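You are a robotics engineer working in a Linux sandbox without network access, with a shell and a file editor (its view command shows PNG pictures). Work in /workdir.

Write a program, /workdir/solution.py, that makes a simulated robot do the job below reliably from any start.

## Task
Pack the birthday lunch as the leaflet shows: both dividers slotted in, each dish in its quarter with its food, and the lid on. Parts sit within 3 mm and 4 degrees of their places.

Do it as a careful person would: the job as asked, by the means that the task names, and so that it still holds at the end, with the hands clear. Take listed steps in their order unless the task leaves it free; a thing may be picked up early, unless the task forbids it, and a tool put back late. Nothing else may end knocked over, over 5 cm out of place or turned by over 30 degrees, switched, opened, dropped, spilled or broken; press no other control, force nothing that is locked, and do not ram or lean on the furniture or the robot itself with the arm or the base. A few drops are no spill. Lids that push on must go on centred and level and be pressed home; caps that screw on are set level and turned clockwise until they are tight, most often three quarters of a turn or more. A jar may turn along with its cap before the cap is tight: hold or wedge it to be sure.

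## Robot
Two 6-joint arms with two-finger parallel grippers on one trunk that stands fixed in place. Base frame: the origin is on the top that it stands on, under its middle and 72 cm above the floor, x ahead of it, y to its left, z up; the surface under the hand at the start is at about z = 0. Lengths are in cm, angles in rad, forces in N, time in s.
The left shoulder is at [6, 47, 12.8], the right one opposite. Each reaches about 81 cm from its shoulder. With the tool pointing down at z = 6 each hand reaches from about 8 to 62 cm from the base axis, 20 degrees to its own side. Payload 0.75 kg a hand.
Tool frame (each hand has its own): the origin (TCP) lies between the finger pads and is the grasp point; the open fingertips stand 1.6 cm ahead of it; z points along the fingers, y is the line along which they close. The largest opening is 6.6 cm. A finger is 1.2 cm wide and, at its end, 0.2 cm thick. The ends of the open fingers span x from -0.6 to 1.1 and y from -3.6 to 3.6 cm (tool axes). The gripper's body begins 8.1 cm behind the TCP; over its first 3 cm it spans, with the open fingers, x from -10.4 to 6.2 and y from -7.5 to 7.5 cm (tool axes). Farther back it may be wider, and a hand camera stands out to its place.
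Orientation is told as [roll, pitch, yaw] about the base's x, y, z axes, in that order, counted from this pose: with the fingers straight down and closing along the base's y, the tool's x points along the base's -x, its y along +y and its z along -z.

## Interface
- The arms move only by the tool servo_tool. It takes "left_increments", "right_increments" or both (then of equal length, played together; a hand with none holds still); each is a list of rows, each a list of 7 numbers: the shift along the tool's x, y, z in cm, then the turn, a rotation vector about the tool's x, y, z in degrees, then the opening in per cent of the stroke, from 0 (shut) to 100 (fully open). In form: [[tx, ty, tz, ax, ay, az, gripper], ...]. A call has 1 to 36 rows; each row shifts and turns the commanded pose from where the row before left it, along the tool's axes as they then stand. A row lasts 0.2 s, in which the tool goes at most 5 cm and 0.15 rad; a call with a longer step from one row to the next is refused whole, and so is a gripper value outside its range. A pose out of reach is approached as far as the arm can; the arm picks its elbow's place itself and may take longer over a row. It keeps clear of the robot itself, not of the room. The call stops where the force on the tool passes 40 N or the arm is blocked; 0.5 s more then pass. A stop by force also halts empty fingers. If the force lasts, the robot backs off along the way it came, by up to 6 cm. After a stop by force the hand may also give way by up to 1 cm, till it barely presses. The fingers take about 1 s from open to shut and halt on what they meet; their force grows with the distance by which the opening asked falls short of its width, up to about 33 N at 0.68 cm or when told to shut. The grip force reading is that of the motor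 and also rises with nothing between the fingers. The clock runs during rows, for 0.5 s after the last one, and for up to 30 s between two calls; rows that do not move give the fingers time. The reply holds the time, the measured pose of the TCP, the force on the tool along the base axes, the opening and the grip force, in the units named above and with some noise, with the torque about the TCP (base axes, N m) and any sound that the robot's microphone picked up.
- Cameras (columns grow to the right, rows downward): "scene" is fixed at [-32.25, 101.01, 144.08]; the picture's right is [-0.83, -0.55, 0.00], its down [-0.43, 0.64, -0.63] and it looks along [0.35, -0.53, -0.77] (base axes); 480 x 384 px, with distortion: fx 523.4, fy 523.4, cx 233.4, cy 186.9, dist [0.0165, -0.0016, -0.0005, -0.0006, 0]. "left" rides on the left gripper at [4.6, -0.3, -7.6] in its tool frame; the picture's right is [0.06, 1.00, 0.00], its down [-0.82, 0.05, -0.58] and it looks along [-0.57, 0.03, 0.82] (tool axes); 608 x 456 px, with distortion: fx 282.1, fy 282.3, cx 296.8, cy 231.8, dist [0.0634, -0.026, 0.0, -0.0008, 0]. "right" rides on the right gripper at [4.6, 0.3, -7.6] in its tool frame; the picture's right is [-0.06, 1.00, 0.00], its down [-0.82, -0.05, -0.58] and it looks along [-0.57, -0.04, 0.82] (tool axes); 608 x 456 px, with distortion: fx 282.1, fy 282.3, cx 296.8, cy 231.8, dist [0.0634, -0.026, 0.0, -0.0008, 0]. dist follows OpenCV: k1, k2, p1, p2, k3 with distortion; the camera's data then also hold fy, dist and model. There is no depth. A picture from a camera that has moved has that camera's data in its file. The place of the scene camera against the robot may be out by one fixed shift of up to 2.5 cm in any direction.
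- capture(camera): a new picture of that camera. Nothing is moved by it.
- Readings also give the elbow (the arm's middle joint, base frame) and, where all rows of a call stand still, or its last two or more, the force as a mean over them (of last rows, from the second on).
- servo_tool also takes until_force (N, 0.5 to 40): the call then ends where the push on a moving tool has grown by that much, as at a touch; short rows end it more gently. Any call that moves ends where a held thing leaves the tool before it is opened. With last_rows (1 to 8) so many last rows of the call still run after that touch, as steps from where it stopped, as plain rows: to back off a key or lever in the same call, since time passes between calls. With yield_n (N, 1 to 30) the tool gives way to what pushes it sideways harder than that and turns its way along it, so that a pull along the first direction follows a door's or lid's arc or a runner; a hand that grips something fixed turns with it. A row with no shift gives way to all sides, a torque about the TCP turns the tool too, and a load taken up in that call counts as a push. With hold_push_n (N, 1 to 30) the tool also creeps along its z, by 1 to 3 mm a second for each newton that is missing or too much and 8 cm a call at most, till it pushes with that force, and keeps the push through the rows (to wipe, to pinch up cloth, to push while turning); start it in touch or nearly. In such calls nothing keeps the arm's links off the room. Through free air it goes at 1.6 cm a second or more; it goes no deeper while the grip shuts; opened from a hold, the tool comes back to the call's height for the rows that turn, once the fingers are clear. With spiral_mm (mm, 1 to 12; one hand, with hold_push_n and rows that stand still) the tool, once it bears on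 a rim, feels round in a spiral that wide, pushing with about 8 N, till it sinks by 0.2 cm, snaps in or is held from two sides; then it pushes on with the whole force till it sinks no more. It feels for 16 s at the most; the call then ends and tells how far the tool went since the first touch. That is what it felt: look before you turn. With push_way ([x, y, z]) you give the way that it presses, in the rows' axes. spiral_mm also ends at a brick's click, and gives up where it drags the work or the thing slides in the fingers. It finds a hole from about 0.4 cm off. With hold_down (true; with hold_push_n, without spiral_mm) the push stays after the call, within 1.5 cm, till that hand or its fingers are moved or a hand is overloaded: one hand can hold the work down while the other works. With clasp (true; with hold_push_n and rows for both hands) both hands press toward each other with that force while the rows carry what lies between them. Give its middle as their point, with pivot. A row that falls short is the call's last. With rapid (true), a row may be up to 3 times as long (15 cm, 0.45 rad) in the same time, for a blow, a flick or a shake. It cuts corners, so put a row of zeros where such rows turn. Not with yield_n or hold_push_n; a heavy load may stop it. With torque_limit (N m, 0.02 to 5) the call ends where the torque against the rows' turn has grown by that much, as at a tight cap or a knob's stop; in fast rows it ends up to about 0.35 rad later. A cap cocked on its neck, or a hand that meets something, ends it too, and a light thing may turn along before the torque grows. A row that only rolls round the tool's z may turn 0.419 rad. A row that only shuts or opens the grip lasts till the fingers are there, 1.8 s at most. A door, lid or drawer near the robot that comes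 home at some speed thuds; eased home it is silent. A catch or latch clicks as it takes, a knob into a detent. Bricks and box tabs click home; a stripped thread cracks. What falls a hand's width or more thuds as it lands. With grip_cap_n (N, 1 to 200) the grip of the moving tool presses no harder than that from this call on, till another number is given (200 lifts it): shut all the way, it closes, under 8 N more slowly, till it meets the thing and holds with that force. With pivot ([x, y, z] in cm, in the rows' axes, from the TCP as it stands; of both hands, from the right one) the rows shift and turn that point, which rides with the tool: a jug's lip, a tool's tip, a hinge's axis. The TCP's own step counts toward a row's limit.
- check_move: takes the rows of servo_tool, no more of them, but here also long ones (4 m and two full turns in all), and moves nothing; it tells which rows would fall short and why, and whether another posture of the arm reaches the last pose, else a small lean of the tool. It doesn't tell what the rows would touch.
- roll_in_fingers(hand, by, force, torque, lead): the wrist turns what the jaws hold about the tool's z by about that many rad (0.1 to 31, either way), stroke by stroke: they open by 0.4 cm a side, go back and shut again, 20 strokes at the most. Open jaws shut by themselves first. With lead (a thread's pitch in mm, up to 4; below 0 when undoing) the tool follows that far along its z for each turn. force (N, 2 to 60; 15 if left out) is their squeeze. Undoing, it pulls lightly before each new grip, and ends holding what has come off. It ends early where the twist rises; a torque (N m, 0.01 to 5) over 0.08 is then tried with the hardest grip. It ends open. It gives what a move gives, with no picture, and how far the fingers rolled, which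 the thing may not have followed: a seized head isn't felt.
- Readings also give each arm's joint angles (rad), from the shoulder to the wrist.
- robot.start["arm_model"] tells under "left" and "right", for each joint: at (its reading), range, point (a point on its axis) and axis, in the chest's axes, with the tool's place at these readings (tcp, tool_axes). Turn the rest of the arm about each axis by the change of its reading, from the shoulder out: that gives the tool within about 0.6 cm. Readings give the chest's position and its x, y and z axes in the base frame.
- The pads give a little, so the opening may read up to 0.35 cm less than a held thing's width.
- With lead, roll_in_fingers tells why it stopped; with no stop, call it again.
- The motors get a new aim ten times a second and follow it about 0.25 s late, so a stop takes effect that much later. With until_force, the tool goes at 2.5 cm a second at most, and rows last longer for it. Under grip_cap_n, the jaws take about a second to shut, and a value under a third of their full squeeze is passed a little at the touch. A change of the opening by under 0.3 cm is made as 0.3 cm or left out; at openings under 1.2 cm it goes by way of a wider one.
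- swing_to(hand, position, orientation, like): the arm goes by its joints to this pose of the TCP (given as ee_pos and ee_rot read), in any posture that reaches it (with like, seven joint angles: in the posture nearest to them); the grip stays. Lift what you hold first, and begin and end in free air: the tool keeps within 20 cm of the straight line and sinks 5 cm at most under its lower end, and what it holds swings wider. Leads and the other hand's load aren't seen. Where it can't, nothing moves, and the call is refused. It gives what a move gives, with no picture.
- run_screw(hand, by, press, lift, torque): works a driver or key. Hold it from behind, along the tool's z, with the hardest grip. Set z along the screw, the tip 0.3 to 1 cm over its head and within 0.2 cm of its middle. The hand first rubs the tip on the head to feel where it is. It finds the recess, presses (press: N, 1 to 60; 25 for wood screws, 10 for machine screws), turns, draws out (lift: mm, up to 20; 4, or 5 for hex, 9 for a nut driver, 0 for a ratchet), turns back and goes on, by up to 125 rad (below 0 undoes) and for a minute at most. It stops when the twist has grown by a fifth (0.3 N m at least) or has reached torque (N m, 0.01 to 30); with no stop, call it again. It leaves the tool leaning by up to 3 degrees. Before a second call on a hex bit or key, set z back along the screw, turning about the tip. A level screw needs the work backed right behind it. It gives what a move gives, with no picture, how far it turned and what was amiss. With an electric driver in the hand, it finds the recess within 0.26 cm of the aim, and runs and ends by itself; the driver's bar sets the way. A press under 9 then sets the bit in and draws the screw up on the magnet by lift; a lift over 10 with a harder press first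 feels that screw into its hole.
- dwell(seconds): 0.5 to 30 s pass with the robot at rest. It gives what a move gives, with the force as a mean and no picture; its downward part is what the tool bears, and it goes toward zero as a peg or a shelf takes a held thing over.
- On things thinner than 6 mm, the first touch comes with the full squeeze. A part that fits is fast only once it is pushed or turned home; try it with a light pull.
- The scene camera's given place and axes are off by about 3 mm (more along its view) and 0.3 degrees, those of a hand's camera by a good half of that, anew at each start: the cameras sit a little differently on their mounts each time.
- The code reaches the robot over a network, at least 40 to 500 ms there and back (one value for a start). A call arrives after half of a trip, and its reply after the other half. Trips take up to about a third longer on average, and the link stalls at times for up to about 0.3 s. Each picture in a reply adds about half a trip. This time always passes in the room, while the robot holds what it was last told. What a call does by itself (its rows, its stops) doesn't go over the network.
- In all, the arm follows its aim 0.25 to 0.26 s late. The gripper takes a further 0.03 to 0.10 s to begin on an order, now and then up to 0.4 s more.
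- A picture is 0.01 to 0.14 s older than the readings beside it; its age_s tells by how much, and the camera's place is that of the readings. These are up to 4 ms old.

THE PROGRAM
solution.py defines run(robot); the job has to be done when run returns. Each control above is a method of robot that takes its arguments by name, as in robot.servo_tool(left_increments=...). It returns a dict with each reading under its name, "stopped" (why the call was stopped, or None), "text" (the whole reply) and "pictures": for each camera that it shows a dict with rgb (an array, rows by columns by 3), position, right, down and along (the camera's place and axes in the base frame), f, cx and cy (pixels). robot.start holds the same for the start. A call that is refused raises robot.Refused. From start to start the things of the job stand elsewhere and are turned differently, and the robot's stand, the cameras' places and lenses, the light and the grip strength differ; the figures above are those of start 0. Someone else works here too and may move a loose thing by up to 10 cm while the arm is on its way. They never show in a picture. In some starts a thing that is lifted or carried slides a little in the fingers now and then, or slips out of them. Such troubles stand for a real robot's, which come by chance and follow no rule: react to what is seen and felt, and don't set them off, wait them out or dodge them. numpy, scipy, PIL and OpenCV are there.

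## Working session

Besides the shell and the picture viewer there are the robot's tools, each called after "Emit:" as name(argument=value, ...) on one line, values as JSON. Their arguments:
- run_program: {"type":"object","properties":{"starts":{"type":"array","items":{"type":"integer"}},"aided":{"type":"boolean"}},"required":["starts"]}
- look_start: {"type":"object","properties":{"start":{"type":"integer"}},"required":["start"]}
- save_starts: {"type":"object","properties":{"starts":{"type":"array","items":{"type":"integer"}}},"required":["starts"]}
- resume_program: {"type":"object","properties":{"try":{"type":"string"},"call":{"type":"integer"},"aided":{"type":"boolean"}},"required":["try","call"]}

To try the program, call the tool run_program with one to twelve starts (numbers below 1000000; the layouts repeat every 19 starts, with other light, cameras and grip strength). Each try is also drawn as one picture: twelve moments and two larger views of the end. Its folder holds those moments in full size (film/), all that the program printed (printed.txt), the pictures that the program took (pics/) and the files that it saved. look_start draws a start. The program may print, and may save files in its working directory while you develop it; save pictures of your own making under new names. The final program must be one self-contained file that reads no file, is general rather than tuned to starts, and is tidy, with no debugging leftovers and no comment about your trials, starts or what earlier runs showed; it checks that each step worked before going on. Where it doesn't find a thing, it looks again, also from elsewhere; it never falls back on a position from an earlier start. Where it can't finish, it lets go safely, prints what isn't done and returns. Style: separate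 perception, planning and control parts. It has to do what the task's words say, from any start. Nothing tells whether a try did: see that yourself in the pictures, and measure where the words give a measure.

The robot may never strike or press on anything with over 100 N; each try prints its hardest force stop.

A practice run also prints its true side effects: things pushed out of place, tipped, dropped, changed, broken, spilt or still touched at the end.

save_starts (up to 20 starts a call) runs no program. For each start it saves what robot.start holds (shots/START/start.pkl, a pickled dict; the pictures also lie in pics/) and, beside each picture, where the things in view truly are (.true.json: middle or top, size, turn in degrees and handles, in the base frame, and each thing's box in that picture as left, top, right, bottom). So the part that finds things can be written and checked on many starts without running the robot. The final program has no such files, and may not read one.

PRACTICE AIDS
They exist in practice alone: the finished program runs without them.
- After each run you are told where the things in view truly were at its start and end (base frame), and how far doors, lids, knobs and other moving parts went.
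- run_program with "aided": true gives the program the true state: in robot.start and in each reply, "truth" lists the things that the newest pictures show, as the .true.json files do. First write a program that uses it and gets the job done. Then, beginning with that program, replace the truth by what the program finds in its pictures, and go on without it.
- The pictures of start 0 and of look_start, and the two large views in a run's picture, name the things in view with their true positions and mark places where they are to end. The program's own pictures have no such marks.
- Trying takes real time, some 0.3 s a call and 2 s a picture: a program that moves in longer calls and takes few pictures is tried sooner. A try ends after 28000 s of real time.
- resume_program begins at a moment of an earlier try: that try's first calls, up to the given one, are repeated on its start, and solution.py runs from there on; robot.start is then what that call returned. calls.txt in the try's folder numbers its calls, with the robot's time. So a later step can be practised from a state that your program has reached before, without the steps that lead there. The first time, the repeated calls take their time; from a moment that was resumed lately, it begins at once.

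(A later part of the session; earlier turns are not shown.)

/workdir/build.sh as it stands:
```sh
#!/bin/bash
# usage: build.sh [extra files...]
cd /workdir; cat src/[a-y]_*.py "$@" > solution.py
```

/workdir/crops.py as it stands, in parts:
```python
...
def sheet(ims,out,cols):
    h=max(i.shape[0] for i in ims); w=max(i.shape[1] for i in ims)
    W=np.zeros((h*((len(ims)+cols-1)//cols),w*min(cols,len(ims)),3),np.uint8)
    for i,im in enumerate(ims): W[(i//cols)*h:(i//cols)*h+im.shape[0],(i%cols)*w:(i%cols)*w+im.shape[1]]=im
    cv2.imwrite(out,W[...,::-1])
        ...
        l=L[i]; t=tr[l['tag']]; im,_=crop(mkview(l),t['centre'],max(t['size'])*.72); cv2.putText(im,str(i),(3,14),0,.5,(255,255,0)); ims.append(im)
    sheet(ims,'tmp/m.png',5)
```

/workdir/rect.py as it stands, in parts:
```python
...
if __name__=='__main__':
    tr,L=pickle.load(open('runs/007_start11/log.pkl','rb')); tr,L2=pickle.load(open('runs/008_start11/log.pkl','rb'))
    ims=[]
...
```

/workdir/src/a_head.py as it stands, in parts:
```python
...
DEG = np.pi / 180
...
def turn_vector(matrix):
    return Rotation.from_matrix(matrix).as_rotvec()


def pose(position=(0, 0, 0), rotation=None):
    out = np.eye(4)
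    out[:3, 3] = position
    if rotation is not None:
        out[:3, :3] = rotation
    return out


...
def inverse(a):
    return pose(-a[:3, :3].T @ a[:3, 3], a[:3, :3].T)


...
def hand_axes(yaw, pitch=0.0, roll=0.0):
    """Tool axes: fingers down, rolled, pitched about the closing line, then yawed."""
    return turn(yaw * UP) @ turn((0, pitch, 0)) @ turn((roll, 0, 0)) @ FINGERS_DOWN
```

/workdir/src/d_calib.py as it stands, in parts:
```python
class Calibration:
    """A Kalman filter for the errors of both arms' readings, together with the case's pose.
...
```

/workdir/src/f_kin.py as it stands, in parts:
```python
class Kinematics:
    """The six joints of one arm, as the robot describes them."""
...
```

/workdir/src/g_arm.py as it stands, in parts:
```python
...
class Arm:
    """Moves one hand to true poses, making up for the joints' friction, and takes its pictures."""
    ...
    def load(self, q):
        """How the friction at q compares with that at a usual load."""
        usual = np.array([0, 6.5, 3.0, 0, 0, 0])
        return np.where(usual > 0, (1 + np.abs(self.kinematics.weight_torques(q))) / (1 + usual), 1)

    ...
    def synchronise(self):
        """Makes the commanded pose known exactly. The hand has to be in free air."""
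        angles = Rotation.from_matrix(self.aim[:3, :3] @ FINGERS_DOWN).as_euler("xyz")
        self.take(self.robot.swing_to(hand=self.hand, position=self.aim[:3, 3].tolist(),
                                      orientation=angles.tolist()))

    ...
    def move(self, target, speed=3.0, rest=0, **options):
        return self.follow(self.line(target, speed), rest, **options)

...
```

Emit:
run_program(starts=[19,20,21,22,23,26,27,28,29,31,33,34], aided=true)

```text
start 19: the program ran to its end; ended at 108 s after 79 calls; force stops 0; side effects: none; picture: runs/009_start19/film.png
truly, at the start (base frame, cm): lacquer lunch case middle [27.2, -3.6, 2.8], turned -88.0 degrees; long divider middle [29.5, -20.0, 2.8], turned 0.0 degrees; short divider middle [29.5, -24.4, 2.8], turned 0.0 degrees; blue oblong dish middle [44.2, 35.3, 1.8], turned -102.0 degrees; green oblong dish middle [41.6, 23.1, 1.8], turned -102.0 degrees; white round dish middle [35.4, 33.1, 2.2], turned -102.0 degrees; pink round dish middle [32.8, 20.8, 2.2], turned -102.0 degrees; grilled salmon piece middle [25.5, 39.8, 1.8], turned -102.0 degrees; omelette slice middle [22.4, 39.8, 2.0], turned 169.0 degrees; omelette slice middle [19.3, 25.5, 2.0], turned 138.0 degrees; simmered pumpkin piece middle [32.0, 41.5, 2.3], turned -102.0 degrees; moulded rice middle [26.6, 31.4, 2.4], turned -156.0 degrees; lacquer lid middle [30.5, -38.5, 1.5], turned 0.0 degrees; cypress serving board middle [33.0, 29.5, 0.4], turned -102.0 degrees; birthday lunch leaflet middle [56.2, -1.8, 13.3], turned -92.0 degrees; divider stand middle [29.5, -22.2, 1.0], turned 0.0 degrees
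truly, at the end (base frame, cm): lacquer lunch case middle [27.2, -3.6, 2.8], turned -88.0 degrees; long divider middle [29.5, -20.0, 2.8], turned 0.0 degrees; short divider middle [29.5, -24.4, 2.8], turned 0.0 degrees; blue oblong dish middle [44.2, 35.3, 1.8], turned -102.0 degrees; green oblong dish middle [41.6, 23.1, 1.8], turned -102.0 degrees; white round dish middle [35.4, 33.1, 2.2], turned -102.0 degrees; pink round dish middle [32.8, 20.8, 2.2], turned -102.0 degrees; grilled salmon piece middle [25.5, 39.8, 1.8], turned -102.0 degrees; omelette slice middle [22.4, 39.8, 2.0], turned 169.0 degrees; omelette slice middle [19.3, 25.5, 2.0], turned 138.0 degrees; simmered pumpkin piece middle [32.0, 41.5, 2.3], turned -102.0 degrees; moulded rice middle [26.6, 31.4, 2.4], turned -156.0 degrees; lacquer lid middle [30.5, -38.5, 1.5], turned 0.0 degrees; birthday lunch leaflet middle [56.2, -1.8, 13.3], turned -92.0 degrees; cypress serving board middle [33.0, 29.5, 0.4], turned -102.0 degrees; divider stand middle [29.5, -22.2, 1.0], turned 0.0 degrees

start 20: the program ran to its end; ended at 100 s after 79 calls; force stops 0; side effects: none; picture: runs/009_start20/film.png
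truly, at the start (base frame, cm): lacquer lunch case middle [26.6, -18.3, 2.8], turned -95.0 degrees; long divider middle [28.4, -34.9, 2.8], turned 1.0 degrees; short divider middle [28.5, -39.3, 2.8], turned 1.0 degrees; blue oblong dish middle [44.2, 20.3, 1.8], turned -102.0 degrees; green oblong dish middle [41.6, 8.1, 1.8], turned -102.0 degrees; white round dish middle [35.4, 18.1, 2.2], turned -102.0 degrees; pink round dish middle [32.8, 5.8, 2.2], turned -102.0 degrees; grilled salmon piece middle [25.5, 24.8, 1.8], turned -102.0 degrees; omelette slice middle [23.0, 26.9, 2.0], turned 169.0 degrees; omelette slice middle [8.9, 4.2, 1.2], turned 155.0 degrees; simmered pumpkin piece middle [37.1, 24.2, 2.3], turned 166.0 degrees; moulded rice middle [28.5, 12.6, 2.4], turned -102.0 degrees; lacquer lid middle [30.5, -53.5, 1.5], turned 0.0 degrees; cypress serving board middle [33.0, 14.5, 0.4], turned -102.0 degrees; divider stand middle [28.5, -37.1, 1.0], turned 1.0 degrees; birthday lunch leaflet middle [56.8, -15.8, 13.3], turned -91.0 degrees
truly, at the end (base frame, cm): lacquer lunch case middle [26.6, -18.3, 2.8], turned -95.0 degrees; long divider middle [28.4, -34.9, 2.8], turned 1.0 degrees; short divider middle [28.5, -39.3, 2.8], turned 1.0 degrees; blue oblong dish middle [44.2, 20.3, 1.8], turned -102.0 degrees; green oblong dish middle [41.6, 8.1, 1.8], turned -102.0 degrees; white round dish middle [35.4, 18.1, 2.2], turned -102.0 degrees; pink round dish middle [32.8, 5.8, 2.2], turned -102.0 degrees; grilled salmon piece middle [25.5, 24.8, 1.8], turned -102.0 degrees; omelette slice middle [23.0, 26.9, 2.0], turned 169.0 degrees; omelette slice middle [8.9, 4.2, 1.2], turned 155.0 degrees; simmered pumpkin piece middle [37.1, 24.2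, 2.3], turned 166.0 degrees; moulded rice middle [28.5, 12.6, 2.4], turned -102.0 degrees; lacquer lid middle [30.5, -53.5, 1.5], turned 0.0 degrees; birthday lunch leaflet middle [56.8, -15.8, 13.3], turned -91.0 degrees; divider stand middle [28.5, -37.1, 1.0], turned 1.0 degrees; cypress serving board middle [33.0, 14.5, 0.4], turned -102.0 degrees

start 21: the program ran to its end; ended at 119 s after 79 calls; force stops 0; side effects: none; picture: runs/009_start21/film.png
truly, at the start (base frame, cm): lacquer lunch case middle [26.8, -6.1, 2.8], turned -93.0 degrees; long divider middle [29.5, -25.0, 2.8], turned 0.0 degrees; short divider middle [29.5, -29.4, 2.8], turned 0.0 degrees; blue oblong dish middle [44.2, 30.3, 1.8], turned -102.0 degrees; green oblong dish middle [41.6, 18.1, 1.8], turned -102.0 degrees; white round dish middle [35.4, 28.1, 2.2], turned -102.0 degrees; pink round dish middle [32.8, 15.8, 2.2], turned -102.0 degrees; grilled salmon piece middle [24.8, 41.4, 1.7], turned -40.0 degrees; omelette slice middle [23.6, 26.0, 2.0], turned -102.0 degrees; omelette slice middle [16.5, 15.8, 1.7], turned -42.0 degrees; simmered pumpkin piece middle [36.5, 35.7, 2.3], turned 51.0 degrees; moulded rice middle [28.5, 22.6, 2.4], turned -102.0 degrees; lacquer lid middle [30.5, -43.5, 1.5], turned 0.0 degrees; cypress serving board middle [33.0, 24.5, 0.4], turned -102.0 degrees; birthday lunch leaflet middle [55.5, -5.0, 13.3], turned -90.0 degrees; divider stand middle [29.5, -27.2, 1.0], turned 0.0 degrees
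truly, at the end (base frame, cm): lacquer lunch case middle [26.8, -6.1, 2.8], turned -93.0 degrees; long divider middle [29.5, -25.0, 2.8], turned 0.0 degrees; short divider middle [29.5, -29.4, 2.8], turned 0.0 degrees; blue oblong dish middle [44.2, 30.3, 1.8], turned -102.0 degrees; green oblong dish middle [41.6, 18.1, 1.8], turned -102.0 degrees; white round dish middle [35.4, 28.1, 2.2], turned -102.0 degrees; pink round dish middle [25.9, 17.0, 2.2], turned -102.0 degrees; grilled salmon piece middle [24.8, 41.4, 1.7], turned -40.0 degrees; omelette slice middle [23.6, 26.0, 2.0], turned -102.0 degrees; omelette slice middle [16.5, 15.8, 1.7], turned -42.0 degrees; simmered pumpkin piece middle [36.5, 35.7, 2.3], turned 51.0 degrees; moulded rice middle [28.5, 22.6, 2.4], turned -102.0 degrees; lacquer lid middle [30.5, -43.5, 1.5], turned 0.0 degrees; birthday lunch leaflet middle [55.5, -5.0, 13.3], turned -90.0 degrees; cypress serving board middle [33.0, 24.5, 0.4], turned -102.0 degrees; divider stand middle [29.5, -27.2, 1.0], turned 0.0 degrees

start 22: the program ran to its end; ended at 108 s after 79 calls; force stops 0; side effects: none; picture: runs/009_start22/film.png
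truly, at the start (base frame, cm): lacquer lunch case middle [26.9, -1.0, 2.8], turned -94.0 degrees; long divider middle [29.5, -20.0, 2.8], turned 0.0 degrees; short divider middle [29.5, -24.4, 2.8], turned 0.0 degrees; blue oblong dish middle [45.0, 35.6, 1.8], turned -104.0 degrees; green oblong dish middle [42.0, 23.5, 1.8], turned -104.0 degrees; white round dish middle [36.2, 33.6, 2.2], turned -104.0 degrees; pink round dish middle [33.2, 21.5, 2.2], turned -104.0 degrees; grilled salmon piece middle [30.4, 41.5, 1.8], turned 93.0 degrees; omelette slice middle [24.3, 31.9, 2.0], turned -104.0 degrees; omelette slice middle [16.1, 20.0, 1.7], turned -120.0 degrees; simmered pumpkin piece middle [38.3, 46.8, 1.5], turned -11.0 degrees; moulded rice middle [29.1, 28.3, 2.4], turned -104.0 degrees; lacquer lid middle [30.5, -38.5, 1.5], turned 0.0 degrees; cypress serving board middle [33.7, 30.1, 0.4], turned -104.0 degrees; divider stand middle [29.5, -22.2, 1.0], turned 0.0 degrees; birthday lunch leaflet middle [57.1, -0.4, 13.3], turned -91.0 degrees
truly, at the end (base frame, cm): lacquer lunch case middle [32.8, -2.9, 2.8], turned -93.0 degrees; long divider middle [29.5, -20.0, 2.8], turned 0.0 degrees; short divider middle [29.5, -24.4, 2.8], turned 0.0 degrees; blue oblong dish middle [45.0, 35.6, 1.8], turned -104.0 degrees; green oblong dish middle [42.0, 23.5, 1.8], turned -104.0 degrees; white round dish middle [36.2, 33.6, 2.2], turned -104.0 degrees; pink round dish middle [33.2, 21.5, 2.2], turned -104.0 degrees; grilled salmon piece middle [30.4, 41.5, 1.8], turned 93.0 degrees; omelette slice middle [24.3, 31.9, 2.0], turned -104.0 degrees; omelette slice middle [16.1, 20.0, 1.7], turned -120.0 degrees; simmered pumpkin piece middle [38.3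, 46.8, 1.5], turned -11.0 degrees; moulded rice middle [29.1, 28.3, 2.4], turned -104.0 degrees; lacquer lid middle [30.5, -38.5, 1.5], turned 0.0 degrees; birthday lunch leaflet middle [57.1, -0.4, 13.3], turned -91.0 degrees; cypress serving board middle [33.7, 30.1, 0.4], turned -104.0 degrees; divider stand middle [29.5, -22.2, 1.0], turned 0.0 degrees
right (np.float64(0.24166666666666667), np.int64(29), np.float64(1.8412988579866543))
right (np.float64(0.3577981651376147), np.int64(39), np.float64(4.278318077242303))
right (np.float64(0.36904761904761907), np.int64(31), np.float64(1.1770544340823916))

start 23: the program ran to its end; ended at 95 s after 79 calls; force stops 0; side effects: none; picture: runs/009_start23/film.png
truly, at the start (base frame, cm): lacquer lunch case middle [27.2, -6.3, 2.8], turned -93.0 degrees; long divider middle [29.5, -25.0, 2.8], turned 0.0 degrees; short divider middle [29.5, -29.4, 2.8], turned 0.0 degrees; blue oblong dish middle [44.2, 30.3, 1.8], turned -102.0 degrees; green oblong dish middle [41.6, 18.1, 1.8], turned -102.0 degrees; white round dish middle [35.4, 28.1, 2.2], turned -102.0 degrees; pink round dish middle [32.8, 15.8, 2.2], turned -102.0 degrees; grilled salmon piece middle [27.5, 33.7, 1.8], turned 69.0 degrees; omelette slice middle [22.4, 38.9, 2.0], turned 93.0 degrees; omelette slice middle [18.3, 17.3, 2.0], turned 71.0 degrees; simmered pumpkin piece middle [32.7, 40.8, 1.9], turned -59.0 degrees; moulded rice middle [28.5, 22.6, 2.4], turned -102.0 degrees; lacquer lid middle [30.5, -43.5, 1.5], turned 0.0 degrees; cypress serving board middle [33.0, 24.5, 0.4], turned -102.0 degrees; divider stand middle [29.5, -27.2, 1.0], turned 0.0 degrees; birthday lunch leaflet middle [55.5, -5.0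, 13.3], turned -90.0 degrees
truly, at the end (base frame, cm): lacquer lunch case middle [27.2, -6.3, 2.8], turned -93.0 degrees; long divider middle [29.5, -25.0, 2.8], turned 0.0 degrees; short divider middle [29.5, -29.4, 2.8], turned 0.0 degrees; blue oblong dish middle [44.2, 30.3, 1.8], turned -102.0 degrees; green oblong dish middle [41.6, 18.1, 1.8], turned -102.0 degrees; white round dish middle [35.4, 28.1, 2.2], turned -102.0 degrees; pink round dish middle [32.8, 15.8, 2.2], turned -102.0 degrees; grilled salmon piece middle [27.5, 33.7, 1.8], turned 69.0 degrees; omelette slice middle [22.4, 38.9, 2.0], turned 93.0 degrees; omelette slice middle [18.3, 17.3, 2.0], turned 71.0 degrees; simmered pumpkin piece middle [32.7, 40.8, 1.9], turned -59.0 degrees; moulded rice middle [28.5, 22.6, 2.4], turned -102.0 degrees; lacquer lid middle [30.5, -43.5, 1.5], turned 0.0 degrees; birthday lunch leaflet middle [55.5, -5.0, 13.3], turned -90.0 degrees; cypress serving board middle [33.0, 24.5, 0.4], turned -102.0 degrees; divider stand middle [29.5, -27.2, 1.0], turned 0.0 degrees

start 26: the program ran to its end; ended at 120 s after 79 calls; force stops 0; side effects: none; picture: runs/009_start26/film.png
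truly, at the start (base frame, cm): lacquer lunch case middle [26.9, -8.5, 2.8], turned -89.0 degrees; long divider middle [29.5, -25.0, 2.8], turned 0.0 degrees; short divider middle [29.5, -29.4, 2.8], turned 0.0 degrees; blue oblong dish middle [44.2, 30.3, 1.8], turned -102.0 degrees; green oblong dish middle [41.6, 18.1, 1.8], turned -102.0 degrees; white round dish middle [35.4, 28.1, 2.2], turned -102.0 degrees; pink round dish middle [32.8, 15.8, 2.2], turned -102.0 degrees; grilled salmon piece middle [26.6, 33.5, 1.8], turned -53.0 degrees; omelette slice middle [17.0, 34.6, 1.2], turned 78.0 degrees; omelette slice middle [10.8, 15.5, 1.2], turned 121.0 degrees; simmered pumpkin piece middle [35.4, 40.2, 1.9], turned -123.0 degrees; moulded rice middle [27.2, 25.3, 2.4], turned -65.0 degrees; lacquer lid middle [30.5, -43.5, 1.5], turned 0.0 degrees; cypress serving board middle [33.0, 24.5, 0.4], turned -102.0 degrees; divider stand middle [29.5, -27.2, 1.0], turned 0.0 degrees; birthday lunch leaflet middle [55.5, -5.0, 13.3], turned -90.0 degrees
truly, at the end (base frame, cm): lacquer lunch case middle [26.9, -8.5, 2.8], turned -89.0 degrees; long divider middle [29.5, -25.0, 2.8], turned 0.0 degrees; short divider middle [29.5, -29.4, 2.8], turned 0.0 degrees; blue oblong dish middle [44.2, 30.3, 1.8], turned -102.0 degrees; green oblong dish middle [41.6, 18.1, 1.8], turned -102.0 degrees; white round dish middle [35.4, 28.1, 2.2], turned -102.0 degrees; pink round dish middle [32.8, 15.8, 2.2], turned -102.0 degrees; grilled salmon piece middle [26.6, 33.5, 1.8], turned -53.0 degrees; omelette slice middle [17.0, 34.6, 1.2], turned 78.0 degrees; omelette slice middle [10.8, 15.5, 1.2], turned 121.0 degrees; simmered pumpkin piece middle [35.4, 40.2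, 1.9], turned -123.0 degrees; moulded rice middle [27.2, 25.3, 2.4], turned -65.0 degrees; lacquer lid middle [30.5, -43.5, 1.5], turned 0.0 degrees; birthday lunch leaflet middle [55.5, -5.0, 13.3], turned -90.0 degrees; divider stand middle [29.5, -27.2, 1.0], turned 0.0 degrees; cypress serving board middle [33.0, 24.5, 0.4], turned -102.0 degrees

start 27: the program crashed; ended at 73 s after 53 calls; force stops 0; side effects: none; picture: runs/009_start27/film.png
truly, at the start (base frame, cm): lacquer lunch case middle [28.0, 15.0, 2.8], turned -90.0 degrees; long divider middle [28.0, -4.9, 2.8], turned -4.0 degrees; short divider middle [27.7, -9.3, 2.8], turned -4.0 degrees; blue oblong dish middle [44.2, 50.3, 1.8], turned -102.0 degrees; green oblong dish middle [41.6, 38.1, 1.8], turned -102.0 degrees; white round dish middle [35.4, 48.1, 2.2], turned -102.0 degrees; pink round dish middle [32.8, 35.9, 2.2], turned -102.0 degrees; grilled salmon piece middle [25.5, 54.8, 1.8], turned -102.0 degrees; omelette slice middle [18.3, 58.7, 1.2], turned -108.0 degrees; omelette slice middle [15.4, 33.6, 1.6], turned -157.0 degrees; simmered pumpkin piece middle [36.0, 55.7, 2.3], turned 103.0 degrees; moulded rice middle [25.1, 46.9, 2.4], turned -41.0 degrees; lacquer lid middle [30.5, -23.5, 1.5], turned 0.0 degrees; cypress serving board middle [33.0, 44.5, 0.4], turned -102.0 degrees; birthday lunch leaflet middle [56.9, 15.3, 13.3], turned -90.0 degrees
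truly, at the end (base frame, cm): lacquer lunch case middle [28.0, 15.0, 2.8], turned -90.0 degrees; long divider middle [28.0, -4.9, 2.8], turned -4.0 degrees; short divider middle [27.7, -9.3, 2.8], turned -4.0 degrees; blue oblong dish middle [44.2, 50.3, 1.8], turned -102.0 degrees; green oblong dish middle [41.6, 38.1, 1.8], turned -102.0 degrees; white round dish middle [35.4, 48.1, 2.2], turned -102.0 degrees; pink round dish middle [32.8, 35.9, 2.2], turned -102.0 degrees; grilled salmon piece middle [25.5, 54.8, 1.8], turned -102.0 degrees; omelette slice middle [18.3, 58.7, 1.2], turned -108.0 degrees; omelette slice middle [15.4, 33.6, 1.6], turned -157.0 degrees; simmered pumpkin piece middle [36.0, 55.7, 2.3], turned 103.0 degrees; moulded rice middle [25.1, 46.9, 2.4], turned -41.0 degrees; lacquer lid middle [30.5, -23.5, 1.5], turned 0.0 degrees; cypress serving board middle [33.0, 44.5, 0.4], turned -102.0 degrees; divider stand middle [27.9, -7.1, 1.0], turned -4.0 degrees
Traceback (most recent call last):
  File "solution.py", line 682, in run
    shot(a,name,pose(np.array(t['centre'])*[1,1,0]+[0,0,t['foot_top_z'][1]+4],hand_axes(yaw*DEG)))
    ~~~~^^^^^^^^^^^^^^^^^^^^^^^^^^^^^^^^^^^^^^^^^^^^^^^^^^^^^^^^^^^^^^^^^^^^^^^^^^^^^^^^^^^^^^^^^^
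  File "solution.py", line 674, in shot
    if z-T[2,3]>1: a.move(raised(T,z-T[2,3]),4.5)
                   ~~~~~~^^^^^^^^^^^^^^^^^^^^^^^^
  File "solution.py", line 603, in move
    return self.follow(self.line(target, speed), rest, **options)
           ~~~~~~~~~~~^^^^^^^^^^^^^^^^^^^^^^^^^^^^^^^^^^^^^^^^^^^
  File "solution.py", line 575, in follow
    self.synchronise()
    ~~~~~~~~~~~~~~~~^^
  File "solution.py", line 560, in synchronise
    self.take(self.robot.swing_to(hand=self.hand, position=self.aim[:3, 3].tolist(),
              ~~~~~~~~~~~~~~~~~~~^^^^^^^^^^^^^^^^^^^^^^^^^^^^^^^^^^^^^^^^^^^^^^^^^^^
  File "solution.py", line 657, in call
    out=getattr(s.r,name)(**k); s.n+=1
Refused: it found no way there; nothing moved

start 28: the program ran to its end; ended at 112 s after 79 calls; force stops 0; side effects: none; picture: runs/009_start28/film.png
truly, at the start (base frame, cm): lacquer lunch case middle [28.0, -5.0, 2.8], turned -90.0 degrees; long divider middle [29.0, -25.2, 2.8], turned -6.0 degrees; short divider middle [28.6, -29.6, 2.8], turned -6.0 degrees; blue oblong dish middle [44.2, 30.3, 1.8], turned -102.0 degrees; green oblong dish middle [41.6, 18.1, 1.8], turned -102.0 degrees; white round dish middle [32.4, 25.6, 2.2], turned -42.0 degrees; pink round dish middle [32.8, 15.8, 2.2], turned -102.0 degrees; grilled salmon piece middle [25.5, 34.8, 1.8], turned -102.0 degrees; omelette slice middle [16.4, 33.1, 1.2], turned -36.0 degrees; omelette slice middle [12.7, 18.0, 1.2], turned -108.0 degrees; simmered pumpkin piece middle [35.4, 40.4, 1.8], turned 44.0 degrees; moulded rice middle [25.1, 28.3, 2.4], turned 0.0 degrees; lacquer lid middle [30.5, -43.5, 1.5], turned 0.0 degrees; cypress serving board middle [33.0, 24.5, 0.4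], turned -102.0 degrees; birthday lunch leaflet middle [55.5, -5.0, 13.3], turned -90.0 degrees; divider stand middle [28.8, -27.4, 1.0], turned -6.0 degrees
truly, at the end (base frame, cm): lacquer lunch case middle [28.0, -5.0, 2.8], turned -90.0 degrees; long divider middle [29.0, -25.2, 2.8], turned -6.0 degrees; short divider middle [28.6, -29.6, 2.8], turned -6.0 degrees; blue oblong dish middle [44.2, 30.3, 1.8], turned -102.0 degrees; green oblong dish middle [41.6, 18.1, 1.8], turned -102.0 degrees; white round dish middle [32.4, 25.6, 2.2], turned -42.0 degrees; pink round dish middle [32.8, 15.8, 2.2], turned -102.0 degrees; grilled salmon piece middle [25.5, 34.8, 1.8], turned -102.0 degrees; omelette slice middle [16.4, 33.1, 1.2], turned -36.0 degrees; omelette slice middle [12.7, 18.0, 1.2], turned -108.0 degrees; simmered pumpkin piece middle [35.4, 40.4, 1.8], turned 44.0 degrees; moulded rice middle [25.1, 28.3, 2.4], turned 0.0 degrees; lacquer lid middle [30.5, -43.5, 1.5], turned 0.0 degrees; birthday lunch leaflet middle [55.5, -5.0, 13.3], turned -90.0 degrees; cypress serving board middle [33.0, 24.5, 0.4], turned -102.0 degrees; divider stand middle [28.8, -27.4, 1.0], turned -6.0 degrees

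start 29: the program ran to its end; ended at 102 s after 79 calls; force stops 0; side effects: none; picture: runs/009_start29/film.png
truly, at the start (base frame, cm): lacquer lunch case middle [27.3, -7.3, 2.8], turned -91.0 degrees; long divider middle [29.1, -25.6, 2.8], turned 0.0 degrees; short divider middle [29.1, -30.0, 2.8], turned 0.0 degrees; blue oblong dish middle [44.5, 30.5, 1.8], turned -102.0 degrees; green oblong dish middle [42.0, 18.2, 1.8], turned -102.0 degrees; white round dish middle [35.8, 28.2, 2.2], turned -102.0 degrees; pink round dish middle [33.3, 15.9, 2.2], turned -102.0 degrees; grilled salmon piece middle [25.8, 34.8, 1.8], turned -102.0 degrees; omelette slice middle [22.5, 37.3, 2.0], turned -82.0 degrees; omelette slice middle [15.2, 23.6, 1.2], turned 66.0 degrees; simmered pumpkin piece middle [36.1, 40.2, 1.9], turned -129.0 degrees; moulded rice middle [29.0, 22.6, 2.4], turned -102.0 degrees; lacquer lid middle [30.5, -43.5, 1.5], turned 0.0 degrees; cypress serving board middle [33.4, 24.6, 0.4], turned -102.0 degrees; birthday lunch leaflet middle [57.2, -9.5, 13.3], turned -86.0 degrees; divider stand middle [29.1, -27.8, 1.0], turned 0.0 degrees
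truly, at the end (base frame, cm): lacquer lunch case middle [27.3, -7.3, 2.8], turned -91.0 degrees; long divider middle [29.1, -25.6, 2.8], turned 0.0 degrees; short divider middle [29.1, -30.0, 2.8], turned 0.0 degrees; blue oblong dish middle [44.5, 30.5, 1.8], turned -102.0 degrees; green oblong dish middle [42.0, 18.2, 1.8], turned -102.0 degrees; white round dish middle [35.8, 28.2, 2.2], turned -102.0 degrees; pink round dish middle [33.3, 15.9, 2.2], turned -102.0 degrees; grilled salmon piece middle [25.8, 34.8, 1.8], turned -102.0 degrees; omelette slice middle [22.5, 37.3, 2.0], turned -82.0 degrees; omelette slice middle [15.2, 23.6, 1.2], turned 66.0 degrees; simmered pumpkin piece middle [36.1, 40.2, 1.9], turned -129.0 degrees; moulded rice middle [29.0, 22.6, 2.4], turned -102.0 degrees; lacquer lid middle [30.5, -43.5, 1.5], turned 0.0 degrees; birthday lunch leaflet middle [57.2, -9.5, 13.3], turned -86.0 degrees; cypress serving board middle [33.4, 24.6, 0.4], turned -102.0 degrees; divider stand middle [29.1, -27.8, 1.0], turned 0.0 degrees

start 31: the program ran to its end; ended at 113 s after 79 calls; force stops 0; side effects: none; picture: runs/009_start31/film.png
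truly, at the start (base frame, cm): lacquer lunch case middle [28.0, -5.0, 2.8], turned -90.0 degrees; long divider middle [28.7, -24.9, 2.8], turned 5.0 degrees; short divider middle [29.1, -29.3, 2.8], turned 5.0 degrees; blue oblong dish middle [44.2, 30.3, 1.8], turned -102.0 degrees; green oblong dish middle [41.6, 18.1, 1.8], turned -102.0 degrees; white round dish middle [35.4, 28.1, 2.2], turned -102.0 degrees; pink round dish middle [32.8, 15.8, 2.2], turned -102.0 degrees; grilled salmon piece middle [27.8, 36.9, 1.8], turned 59.0 degrees; omelette slice middle [18.5, 36.8, 1.2], turned -13.0 degrees; omelette slice middle [9.6, 20.9, 1.2], turned 151.0 degrees; simmered pumpkin piece middle [33.0, 40.7, 1.9], turned 47.0 degrees; moulded rice middle [25.7, 28.5, 2.4], turned 41.0 degrees; lacquer lid middle [30.5, -43.5, 1.5], turned 0.0 degrees; cypress serving board middle [33.0, 24.5, 0.4], turned -102.0 degrees; birthday lunch leaflet middle [57.3, -6.7, 13.3], turned -92.0 degrees; divider stand middle [28.9, -27.1, 1.0], turned 5.0 degrees
truly, at the end (base frame, cm): lacquer lunch case middle [28.0, -5.0, 2.8], turned -90.0 degrees; long divider middle [28.7, -24.9, 2.8], turned 5.0 degrees; short divider middle [29.1, -29.3, 2.8], turned 5.0 degrees; blue oblong dish middle [44.2, 30.3, 1.8], turned -102.0 degrees; green oblong dish middle [41.6, 18.1, 1.8], turned -102.0 degrees; white round dish middle [35.4, 28.1, 2.2], turned -102.0 degrees; pink round dish middle [32.8, 15.8, 2.2], turned -102.0 degrees; grilled salmon piece middle [27.8, 36.9, 1.8], turned 59.0 degrees; omelette slice middle [18.5, 36.8, 1.2], turned -13.0 degrees; omelette slice middle [9.6, 20.9, 1.2], turned 151.0 degrees; simmered pumpkin piece middle [33.0, 40.7, 1.9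], turned 47.0 degrees; moulded rice middle [25.7, 28.5, 2.4], turned 41.0 degrees; lacquer lid middle [30.5, -43.5, 1.5], turned 0.0 degrees; birthday lunch leaflet middle [57.3, -6.7, 13.3], turned -92.0 degrees; cypress serving board middle [33.0, 24.5, 0.4], turned -102.0 degrees; divider stand middle [28.9, -27.1, 1.0], turned 5.0 degrees

start 33: the program ran to its end; ended at 117 s after 79 calls; force stops 0; side effects: none; picture: runs/009_start33/film.png
truly, at the start (base frame, cm): lacquer lunch case middle [28.0, -5.0, 2.8], turned -90.0 degrees; long divider middle [29.3, -26.2, 2.8], turned -1.0 degrees; short divider middle [29.2, -30.6, 2.8], turned -1.0 degrees; blue oblong dish middle [44.2, 30.3, 1.8], turned -102.0 degrees; green oblong dish middle [41.6, 18.1, 1.8], turned -102.0 degrees; white round dish middle [35.0, 30.0, 2.2], turned -4.0 degrees; pink round dish middle [32.8, 15.8, 2.2], turned -102.0 degrees; grilled salmon piece middle [28.5, 37.5, 1.8], turned -116.0 degrees; omelette slice middle [23.6, 26.0, 2.0], turned -102.0 degrees; omelette slice middle [18.1, 17.8, 2.0], turned -180.0 degrees; simmered pumpkin piece middle [21.5, 17.4, 2.3], turned 94.0 degrees; moulded rice middle [28.5, 22.6, 2.4], turned -102.0 degrees; lacquer lid middle [30.5, -43.5, 1.5], turned 0.0 degrees; birthday lunch leaflet middle [55.8, -6.3, 13.3], turned -91.0 degrees; cypress serving board middle [33.0, 24.5, 0.4], turned -102.0 degrees; divider stand middle [29.3, -28.4, 1.0], turned -1.0 degrees
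truly, at the end (base frame, cm): lacquer lunch case middle [28.0, -5.0, 2.8], turned -90.0 degrees; long divider middle [29.3, -26.2, 2.8], turned -1.0 degrees; blue oblong dish middle [44.2, 30.3, 1.8], turned -102.0 degrees; green oblong dish middle [41.6, 18.1, 1.8], turned -102.0 degrees; white round dish middle [35.0, 30.0, 2.2], turned -4.0 degrees; pink round dish middle [32.8, 15.8, 2.2], turned -102.0 degrees; grilled salmon piece middle [28.5, 37.5, 1.8], turned -116.0 degrees; omelette slice middle [23.6, 26.0, 2.0], turned -102.0 degrees; omelette slice middle [18.1, 17.8, 2.0], turned -180.0 degrees; simmered pumpkin piece middle [21.5, 17.4, 2.3], turned 94.0 degrees; moulded rice middle [28.5, 22.6, 2.4], turned -102.0 degrees; lacquer lid middle [30.5, -43.5, 1.5], turned 0.0 degrees; birthday lunch leaflet middle [55.8, -6.3, 13.3], turned -91.0 degrees; cypress serving board middle [33.0, 24.5, 0.4], turned -102.0 degrees; divider stand middle [29.3, -28.4, 1.0], turned -1.0 degrees

start 34: the program ran to its end; ended at 116 s after 79 calls; force stops 0; side effects: none; picture: runs/009_start34/film.png
truly, at the start (base frame, cm): lacquer lunch case middle [26.5, -6.8, 2.8], turned -93.0 degrees; long divider middle [29.5, -25.0, 2.8], turned 0.0 degrees; short divider middle [29.5, -29.4, 2.8], turned 0.0 degrees; blue oblong dish middle [44.2, 30.3, 1.8], turned -102.0 degrees; green oblong dish middle [41.6, 18.1, 1.8], turned -102.0 degrees; white round dish middle [35.4, 28.1, 2.2], turned -102.0 degrees; pink round dish middle [32.8, 15.9, 2.2], turned -102.0 degrees; grilled salmon piece middle [27.2, 37.6, 1.8], turned 15.0 degrees; omelette slice middle [15.5, 32.1, 1.2], turned 95.0 degrees; omelette slice middle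 [20.3, 28.5, 2.0], turned 85.0 degrees; simmered pumpkin piece middle [34.0, 42.7, 1.5], turned -9.0 degrees; moulded rice middle [28.5, 22.6, 2.4], turned -102.0 degrees; lacquer lid middle [30.5, -43.5, 1.5], turned 0.0 degrees; cypress serving board middle [33.0, 24.5, 0.4], turned -102.0 degrees; birthday lunch leaflet middle [56.2, -10.2, 13.3], turned -93.0 degrees; divider stand middle [29.5, -27.2, 1.0], turned 0.0 degrees
truly, at the end (base frame, cm): lacquer lunch case middle [26.5, -6.8, 2.8], turned -93.0 degrees; long divider middle [29.5, -25.0, 2.8], turned 0.0 degrees; short divider middle [29.5, -29.4, 2.8], turned 0.0 degrees; blue oblong dish middle [44.2, 30.3, 1.8], turned -102.0 degrees; green oblong dish middle [41.6, 18.1, 1.8], turned -102.0 degrees; white round dish middle [35.4, 28.1, 2.2], turned -102.0 degrees; pink round dish middle [32.8, 15.9, 2.2], turned -102.0 degrees; grilled salmon piece middle [27.2, 37.6, 1.8], turned 15.0 degrees; omelette slice middle [15.5, 32.1, 1.2], turned 95.0 degrees; omelette slice middle [20.3, 28.5, 2.0], turned 85.0 degrees; simmered pumpkin piece middle [34.0, 42.7, 1.5], turned -9.0 degrees; moulded rice middle [28.5, 22.6, 2.4], turned -102.0 degrees; lacquer lid middle [30.5, -43.5, 1.5], turned 0.0 degrees; birthday lunch leaflet middle [56.2, -10.2, 13.3], turned -93.0 degrees; cypress serving board middle [33.0, 24.5, 0.4], turned -102.0 degrees; divider stand middle [29.5, -27.2, 1.0], turned 0.0 degrees
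```

```bash
cd /workdir && tail -5 runs/009_start27/texts.txt | cut -c1-520; cat runs/009_start*/texts.txt | cut -d'|' -f2 | sed 's/[0-9.-]\+/N/g' | sort | uniq -c | sort -rn | cut -c1-300 | head
```

```text
48 servo_tool left t=69.3 pos=[18.59, 58.05, 9.73] F=[1.5, 1.2, 0.4] w=6.59 ff=0.0 | left joints allow a turn about the tool's z of: [0.349, -5.585]
49 servo_tool left t=70.5 pos=[18.53, 58.34, 6.2] F=[-0.9, -0.4, 0.9] w=6.59 ff=0.1 | left joints allow a turn about the tool's z of: [0.349, -0.349]
50 capture right t=None pos=None F=None w=None ff=None | taken
51 servo_tool left t=71.6 pos=[18.56, 58.22, 9.63] F=[0.8, 0.5, -0.7] w=6.59 ff=0.0 | left joints allow a turn about the tool's z of: [0.349, -5.585]
52 servo_tool left t=73.1 pos=[17.97, 53.92, 9.61] F=[1.5, 0.9, -0.5] w=6.59 ff=0.0 | left hand out of reach, approached as far as the arm can: row 4 (row 4: the arm would meet the robot's body; short by 0.8 cm and 0.035 rad) left joints allow a turn about the tool's z of: [0.349, 0.0]
    434  left joints allow a turn about the tool's z of: [N, N]
    292  taken
    170  right joints allow a turn about the tool's z of: [N, N]
     24  
      1  left hand out of reach, approached as far as the arm can: row N (row N: the arm would meet the robot's body; short by N cm and N rad) left joints allow a turn about the tool's z of: [N, N]
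```

```bash
cd /workdir && cat > e6.py <<'E'
import re
def run(robot):
    st=robot.start; kin={h:Kinematics(st['arm_model'][h],np.array(st['chest position'])) for h in ('left','right')}; cal=Calibration(kin)
    a=Arm(robot,'left',cal); b=Arm(robot,'right',cal); a.synchronise(); b.synchronise(); b.move(pose((30,-45,25),hand_axes(0))); a.move(pose((28,25,20),hand_axes(0)))
    def probe(poses):
        rows=[]; cur=a.aim
        for T in poses:
            s=inverse(cur)@T; rows.append([*map(float,s[:3,3]),*map(float,turn_vector(s[:3,:3])/DEG),100.]); cur=T
        t=robot.check_move(left_increments=rows)['text']
        m=re.search(r'row (\d+)',t)
        return (int(m.group(1))-1,t) if m and 'every row' not in t else (None,t)
    out=[]
    for z in (1.5,8,16):
        res=[]
        for rel in range(-150,181,30):
            az=-30 ; yaw=az+rel if rel<180 else az+170
            P=[pose((6+r*np.cos(az*DEG),47+r*np.sin(az*DEG),z),hand_axes(yaw*DEG)) for r in np.arange(24,7.1,-.5)]
            P=[pose(P[0][:3,3],hand_axes((az+rel/2)*DEG))]+P
            i,t=probe(P); res.append((rel,None if i is None else round(float(24-.5*(i-1)),1))); 
            if i is not None: out.append(('base',P[i-1],P[i]))
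        print('base z',z,res,t[:200])
    for z in (1.5,8,16,26):
        res=[]
        for yaw in range(-210,91,30):
            P=[pose((r,0,z),hand_axes(yaw*DEG)) for r in np.arange(20,3.1,-.5)]
            P=[pose(P[0][:3,3],hand_axes(yaw/2*DEG))]+P
            i,t=probe(P); res.append((yaw,None if i is None else round(float(20-.5*(i-1)),1)))
            if i is not None: out.append(('mast',P[i-1],P[i]))
        print('mast z',z,res,t[:200])
    pickle.dump(out,open('probe.pkl','wb'))
E
./build.sh dev_common.py e6.py
```

```text
(no output)
```

Emit:
run_program(starts=[0], aided=true)

```text
start 0: the program ran to its end; ended at 27 s after 84 calls; force stops 0; side effects: none; picture: runs/010_start0/film.png
truly, at the start (base frame, cm): lacquer lunch case middle [27.2, -3.6, 2.8], turned -88.0 degrees; long divider middle [29.5, -20.0, 2.8], turned 0.0 degrees; short divider middle [29.5, -24.4, 2.8], turned 0.0 degrees; blue oblong dish middle [44.2, 35.3, 1.8], turned -102.0 degrees; green oblong dish middle [41.6, 23.1, 1.8], turned -102.0 degrees; white round dish middle [35.4, 33.1, 2.2], turned -102.0 degrees; pink round dish middle [32.8, 20.8, 2.2], turned -102.0 degrees; grilled salmon piece middle [25.5, 39.8, 1.8], turned -102.0 degrees; omelette slice middle [22.4, 39.8, 2.0], turned 169.0 degrees; omelette slice middle [19.3, 25.5, 2.0], turned 138.0 degrees; simmered pumpkin piece middle [32.0, 41.5, 2.3], turned -102.0 degrees; moulded rice middle [26.6, 31.4, 2.4], turned -156.0 degrees; lacquer lid middle [30.5, -38.5, 1.5], turned 0.0 degrees; divider stand middle [29.5, -22.2, 1.0], turned 0.0 degrees; birthday lunch leaflet middle [56.2, -1.8, 13.3], turned -92.0 degrees; cypress serving board middle [33.0, 29.5, 0.4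], turned -102.0 degrees
truly, at the end (base frame, cm): lacquer lunch case middle [27.2, -3.6, 2.8], turned -88.0 degrees; long divider middle [29.5, -20.0, 2.8], turned 0.0 degrees; short divider middle [29.5, -24.4, 2.8], turned 0.0 degrees; blue oblong dish middle [44.2, 35.3, 1.8], turned -102.0 degrees; green oblong dish middle [41.6, 23.1, 1.8], turned -102.0 degrees; white round dish middle [35.4, 33.1, 2.2], turned -102.0 degrees; pink round dish middle [32.8, 20.8, 2.2], turned -102.0 degrees; grilled salmon piece middle [25.5, 39.8, 1.8], turned -102.0 degrees; omelette slice middle [22.4, 39.8, 2.0], turned 169.0 degrees; simmered pumpkin piece middle [32.0, 41.5, 2.3], turned -102.0 degrees; moulded rice middle [26.6, 31.4, 2.4], turned -156.0 degrees; lacquer lid middle [30.5, -38.5, 1.5], turned 0.0 degrees; cypress serving board middle [33.0, 29.5, 0.4], turned -102.0 degrees; divider stand middle [29.5, -22.2, 1.0], turned 0.0 degrees; birthday lunch leaflet middle [56.2, -1.8, 13.3], turned -92.0 degrees
base z 1.5 [(-150, 15.0), (-120, 17.5), (-90, 17.0), (-60, 17.5), (-30, 15.5), (0, 13.0), (30, 15.0), (60, 17.5), (90, 17.0), (120, 17.5), (150, 15.5), (180, 16.0)] left hand would fall short: row 18, 19, 20, 21, 22, 23, 24, 25, 26, 27, 28, 29, 30, 31, 32, 33, 34, 35 (row 18: the arm would meet the robot's body; short by 0.3 cm and 0.0 rad; no clear posture reach
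base z 8 [(-150, 13.0), (-120, 15.0), (-90, 15.5), (-60, 15.5), (-30, 14.0), (0, 11.5), (30, 13.5), (60, 15.5), (90, 15.5), (120, 15.0), (150, 13.5), (180, 12.0)] left hand would fall short: row 26, 27, 28, 29, 30, 31, 32, 33, 34, 35 (row 26: the arm would meet the robot's body; short by 0.5 cm and 0.0 rad; no clear posture reaches the last pose from here)
base z 16 [(-150, None), (-120, None), (-90, None), (-60, None), (-30, None), (0, None), (30, None), (60, None), (90, None), (120, None), (150, None), (180, None)] every row is in reach
mast z 1.5 [(-210, 8.0), (-180, 11.5), (-150, 8.0), (-120, 10.5), (-90, 10.5), (-60, 10.5), (-30, 7.5), (0, 8.5), (30, 7.5), (60, 10.5), (90, 10.5)] left hand would fall short: row 21, 22, 23, 24, 25, 26, 27, 28, 29, 30, 31, 32, 33, 34, 35 (row 21: the arm would meet the robot's body; short by 0.4 cm and 0.0 rad; no clear posture reaches the last 
mast z 8 [(-210, 5.0), (-180, 9.5), (-150, 5.0), (-120, 7.0), (-90, 7.5), (-60, 7.5), (-30, 4.5), (0, 5.5), (30, 4.5), (60, 7.0), (90, 8.5)] left hand would fall short: row 25, 26, 27, 28, 29, 30, 31, 32, 33, 34, 35 (row 25: joint 6 at its end (1 is at the shoulder); short by 0.7 cm and 0.017 rad; no clear posture reaches the last pose fro
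mast z 16 [(-210, None), (-180, 7.0), (-150, None), (-120, 4.0), (-90, 4.0), (-60, 4.0), (-30, None), (0, None), (30, None), (60, 4.0), (90, 8.5)] left hand would fall short: row 25, 26, 27, 28, 29, 30, 31, 32, 33, 34, 35 (row 25: joint 6 at its end (1 is at the shoulder); short by 0.7 cm and 0.017 rad; no clear posture reaches the last pose fro
mast z 26 [(-210, None), (-180, 3.5), (-150, None), (-120, None), (-90, None), (-60, None), (-30, None), (0, None), (30, None), (60, None), (90, 8.5)] left hand would fall short: row 25, 26, 27, 28, 29, 30, 31, 32, 33, 34, 35 (row 25: joint 6 at its end (1 is at the shoulder); short by 0.7 cm and 0.017 rad; no clear posture reaches the last pose fro
```

```bash
cd /workdir && cat > tmp/a.py <<'E'
import glob,sys; sys.path.insert(0,'.')
from crops import *
ims=[]
for d in sorted(glob.glob('runs/009_*')):
    tr,L=pickle.load(open(d+'/log.pkl','rb')); l=[l for l in L if l['tag']=='survey'][1]
    im=cv2.resize(np.ascontiguousarray(l['rgb'][::-1,::-1]),None,fx=.85,fy=.85,interpolation=cv2.INTER_AREA); cv2.putText(im,d[-2:],(3,14),0,.5,(255,255,0)); ims.append(im)
sheet(ims,'tmp/m.png',3)
E
python tmp/a.py
```

```text
(no output)
```

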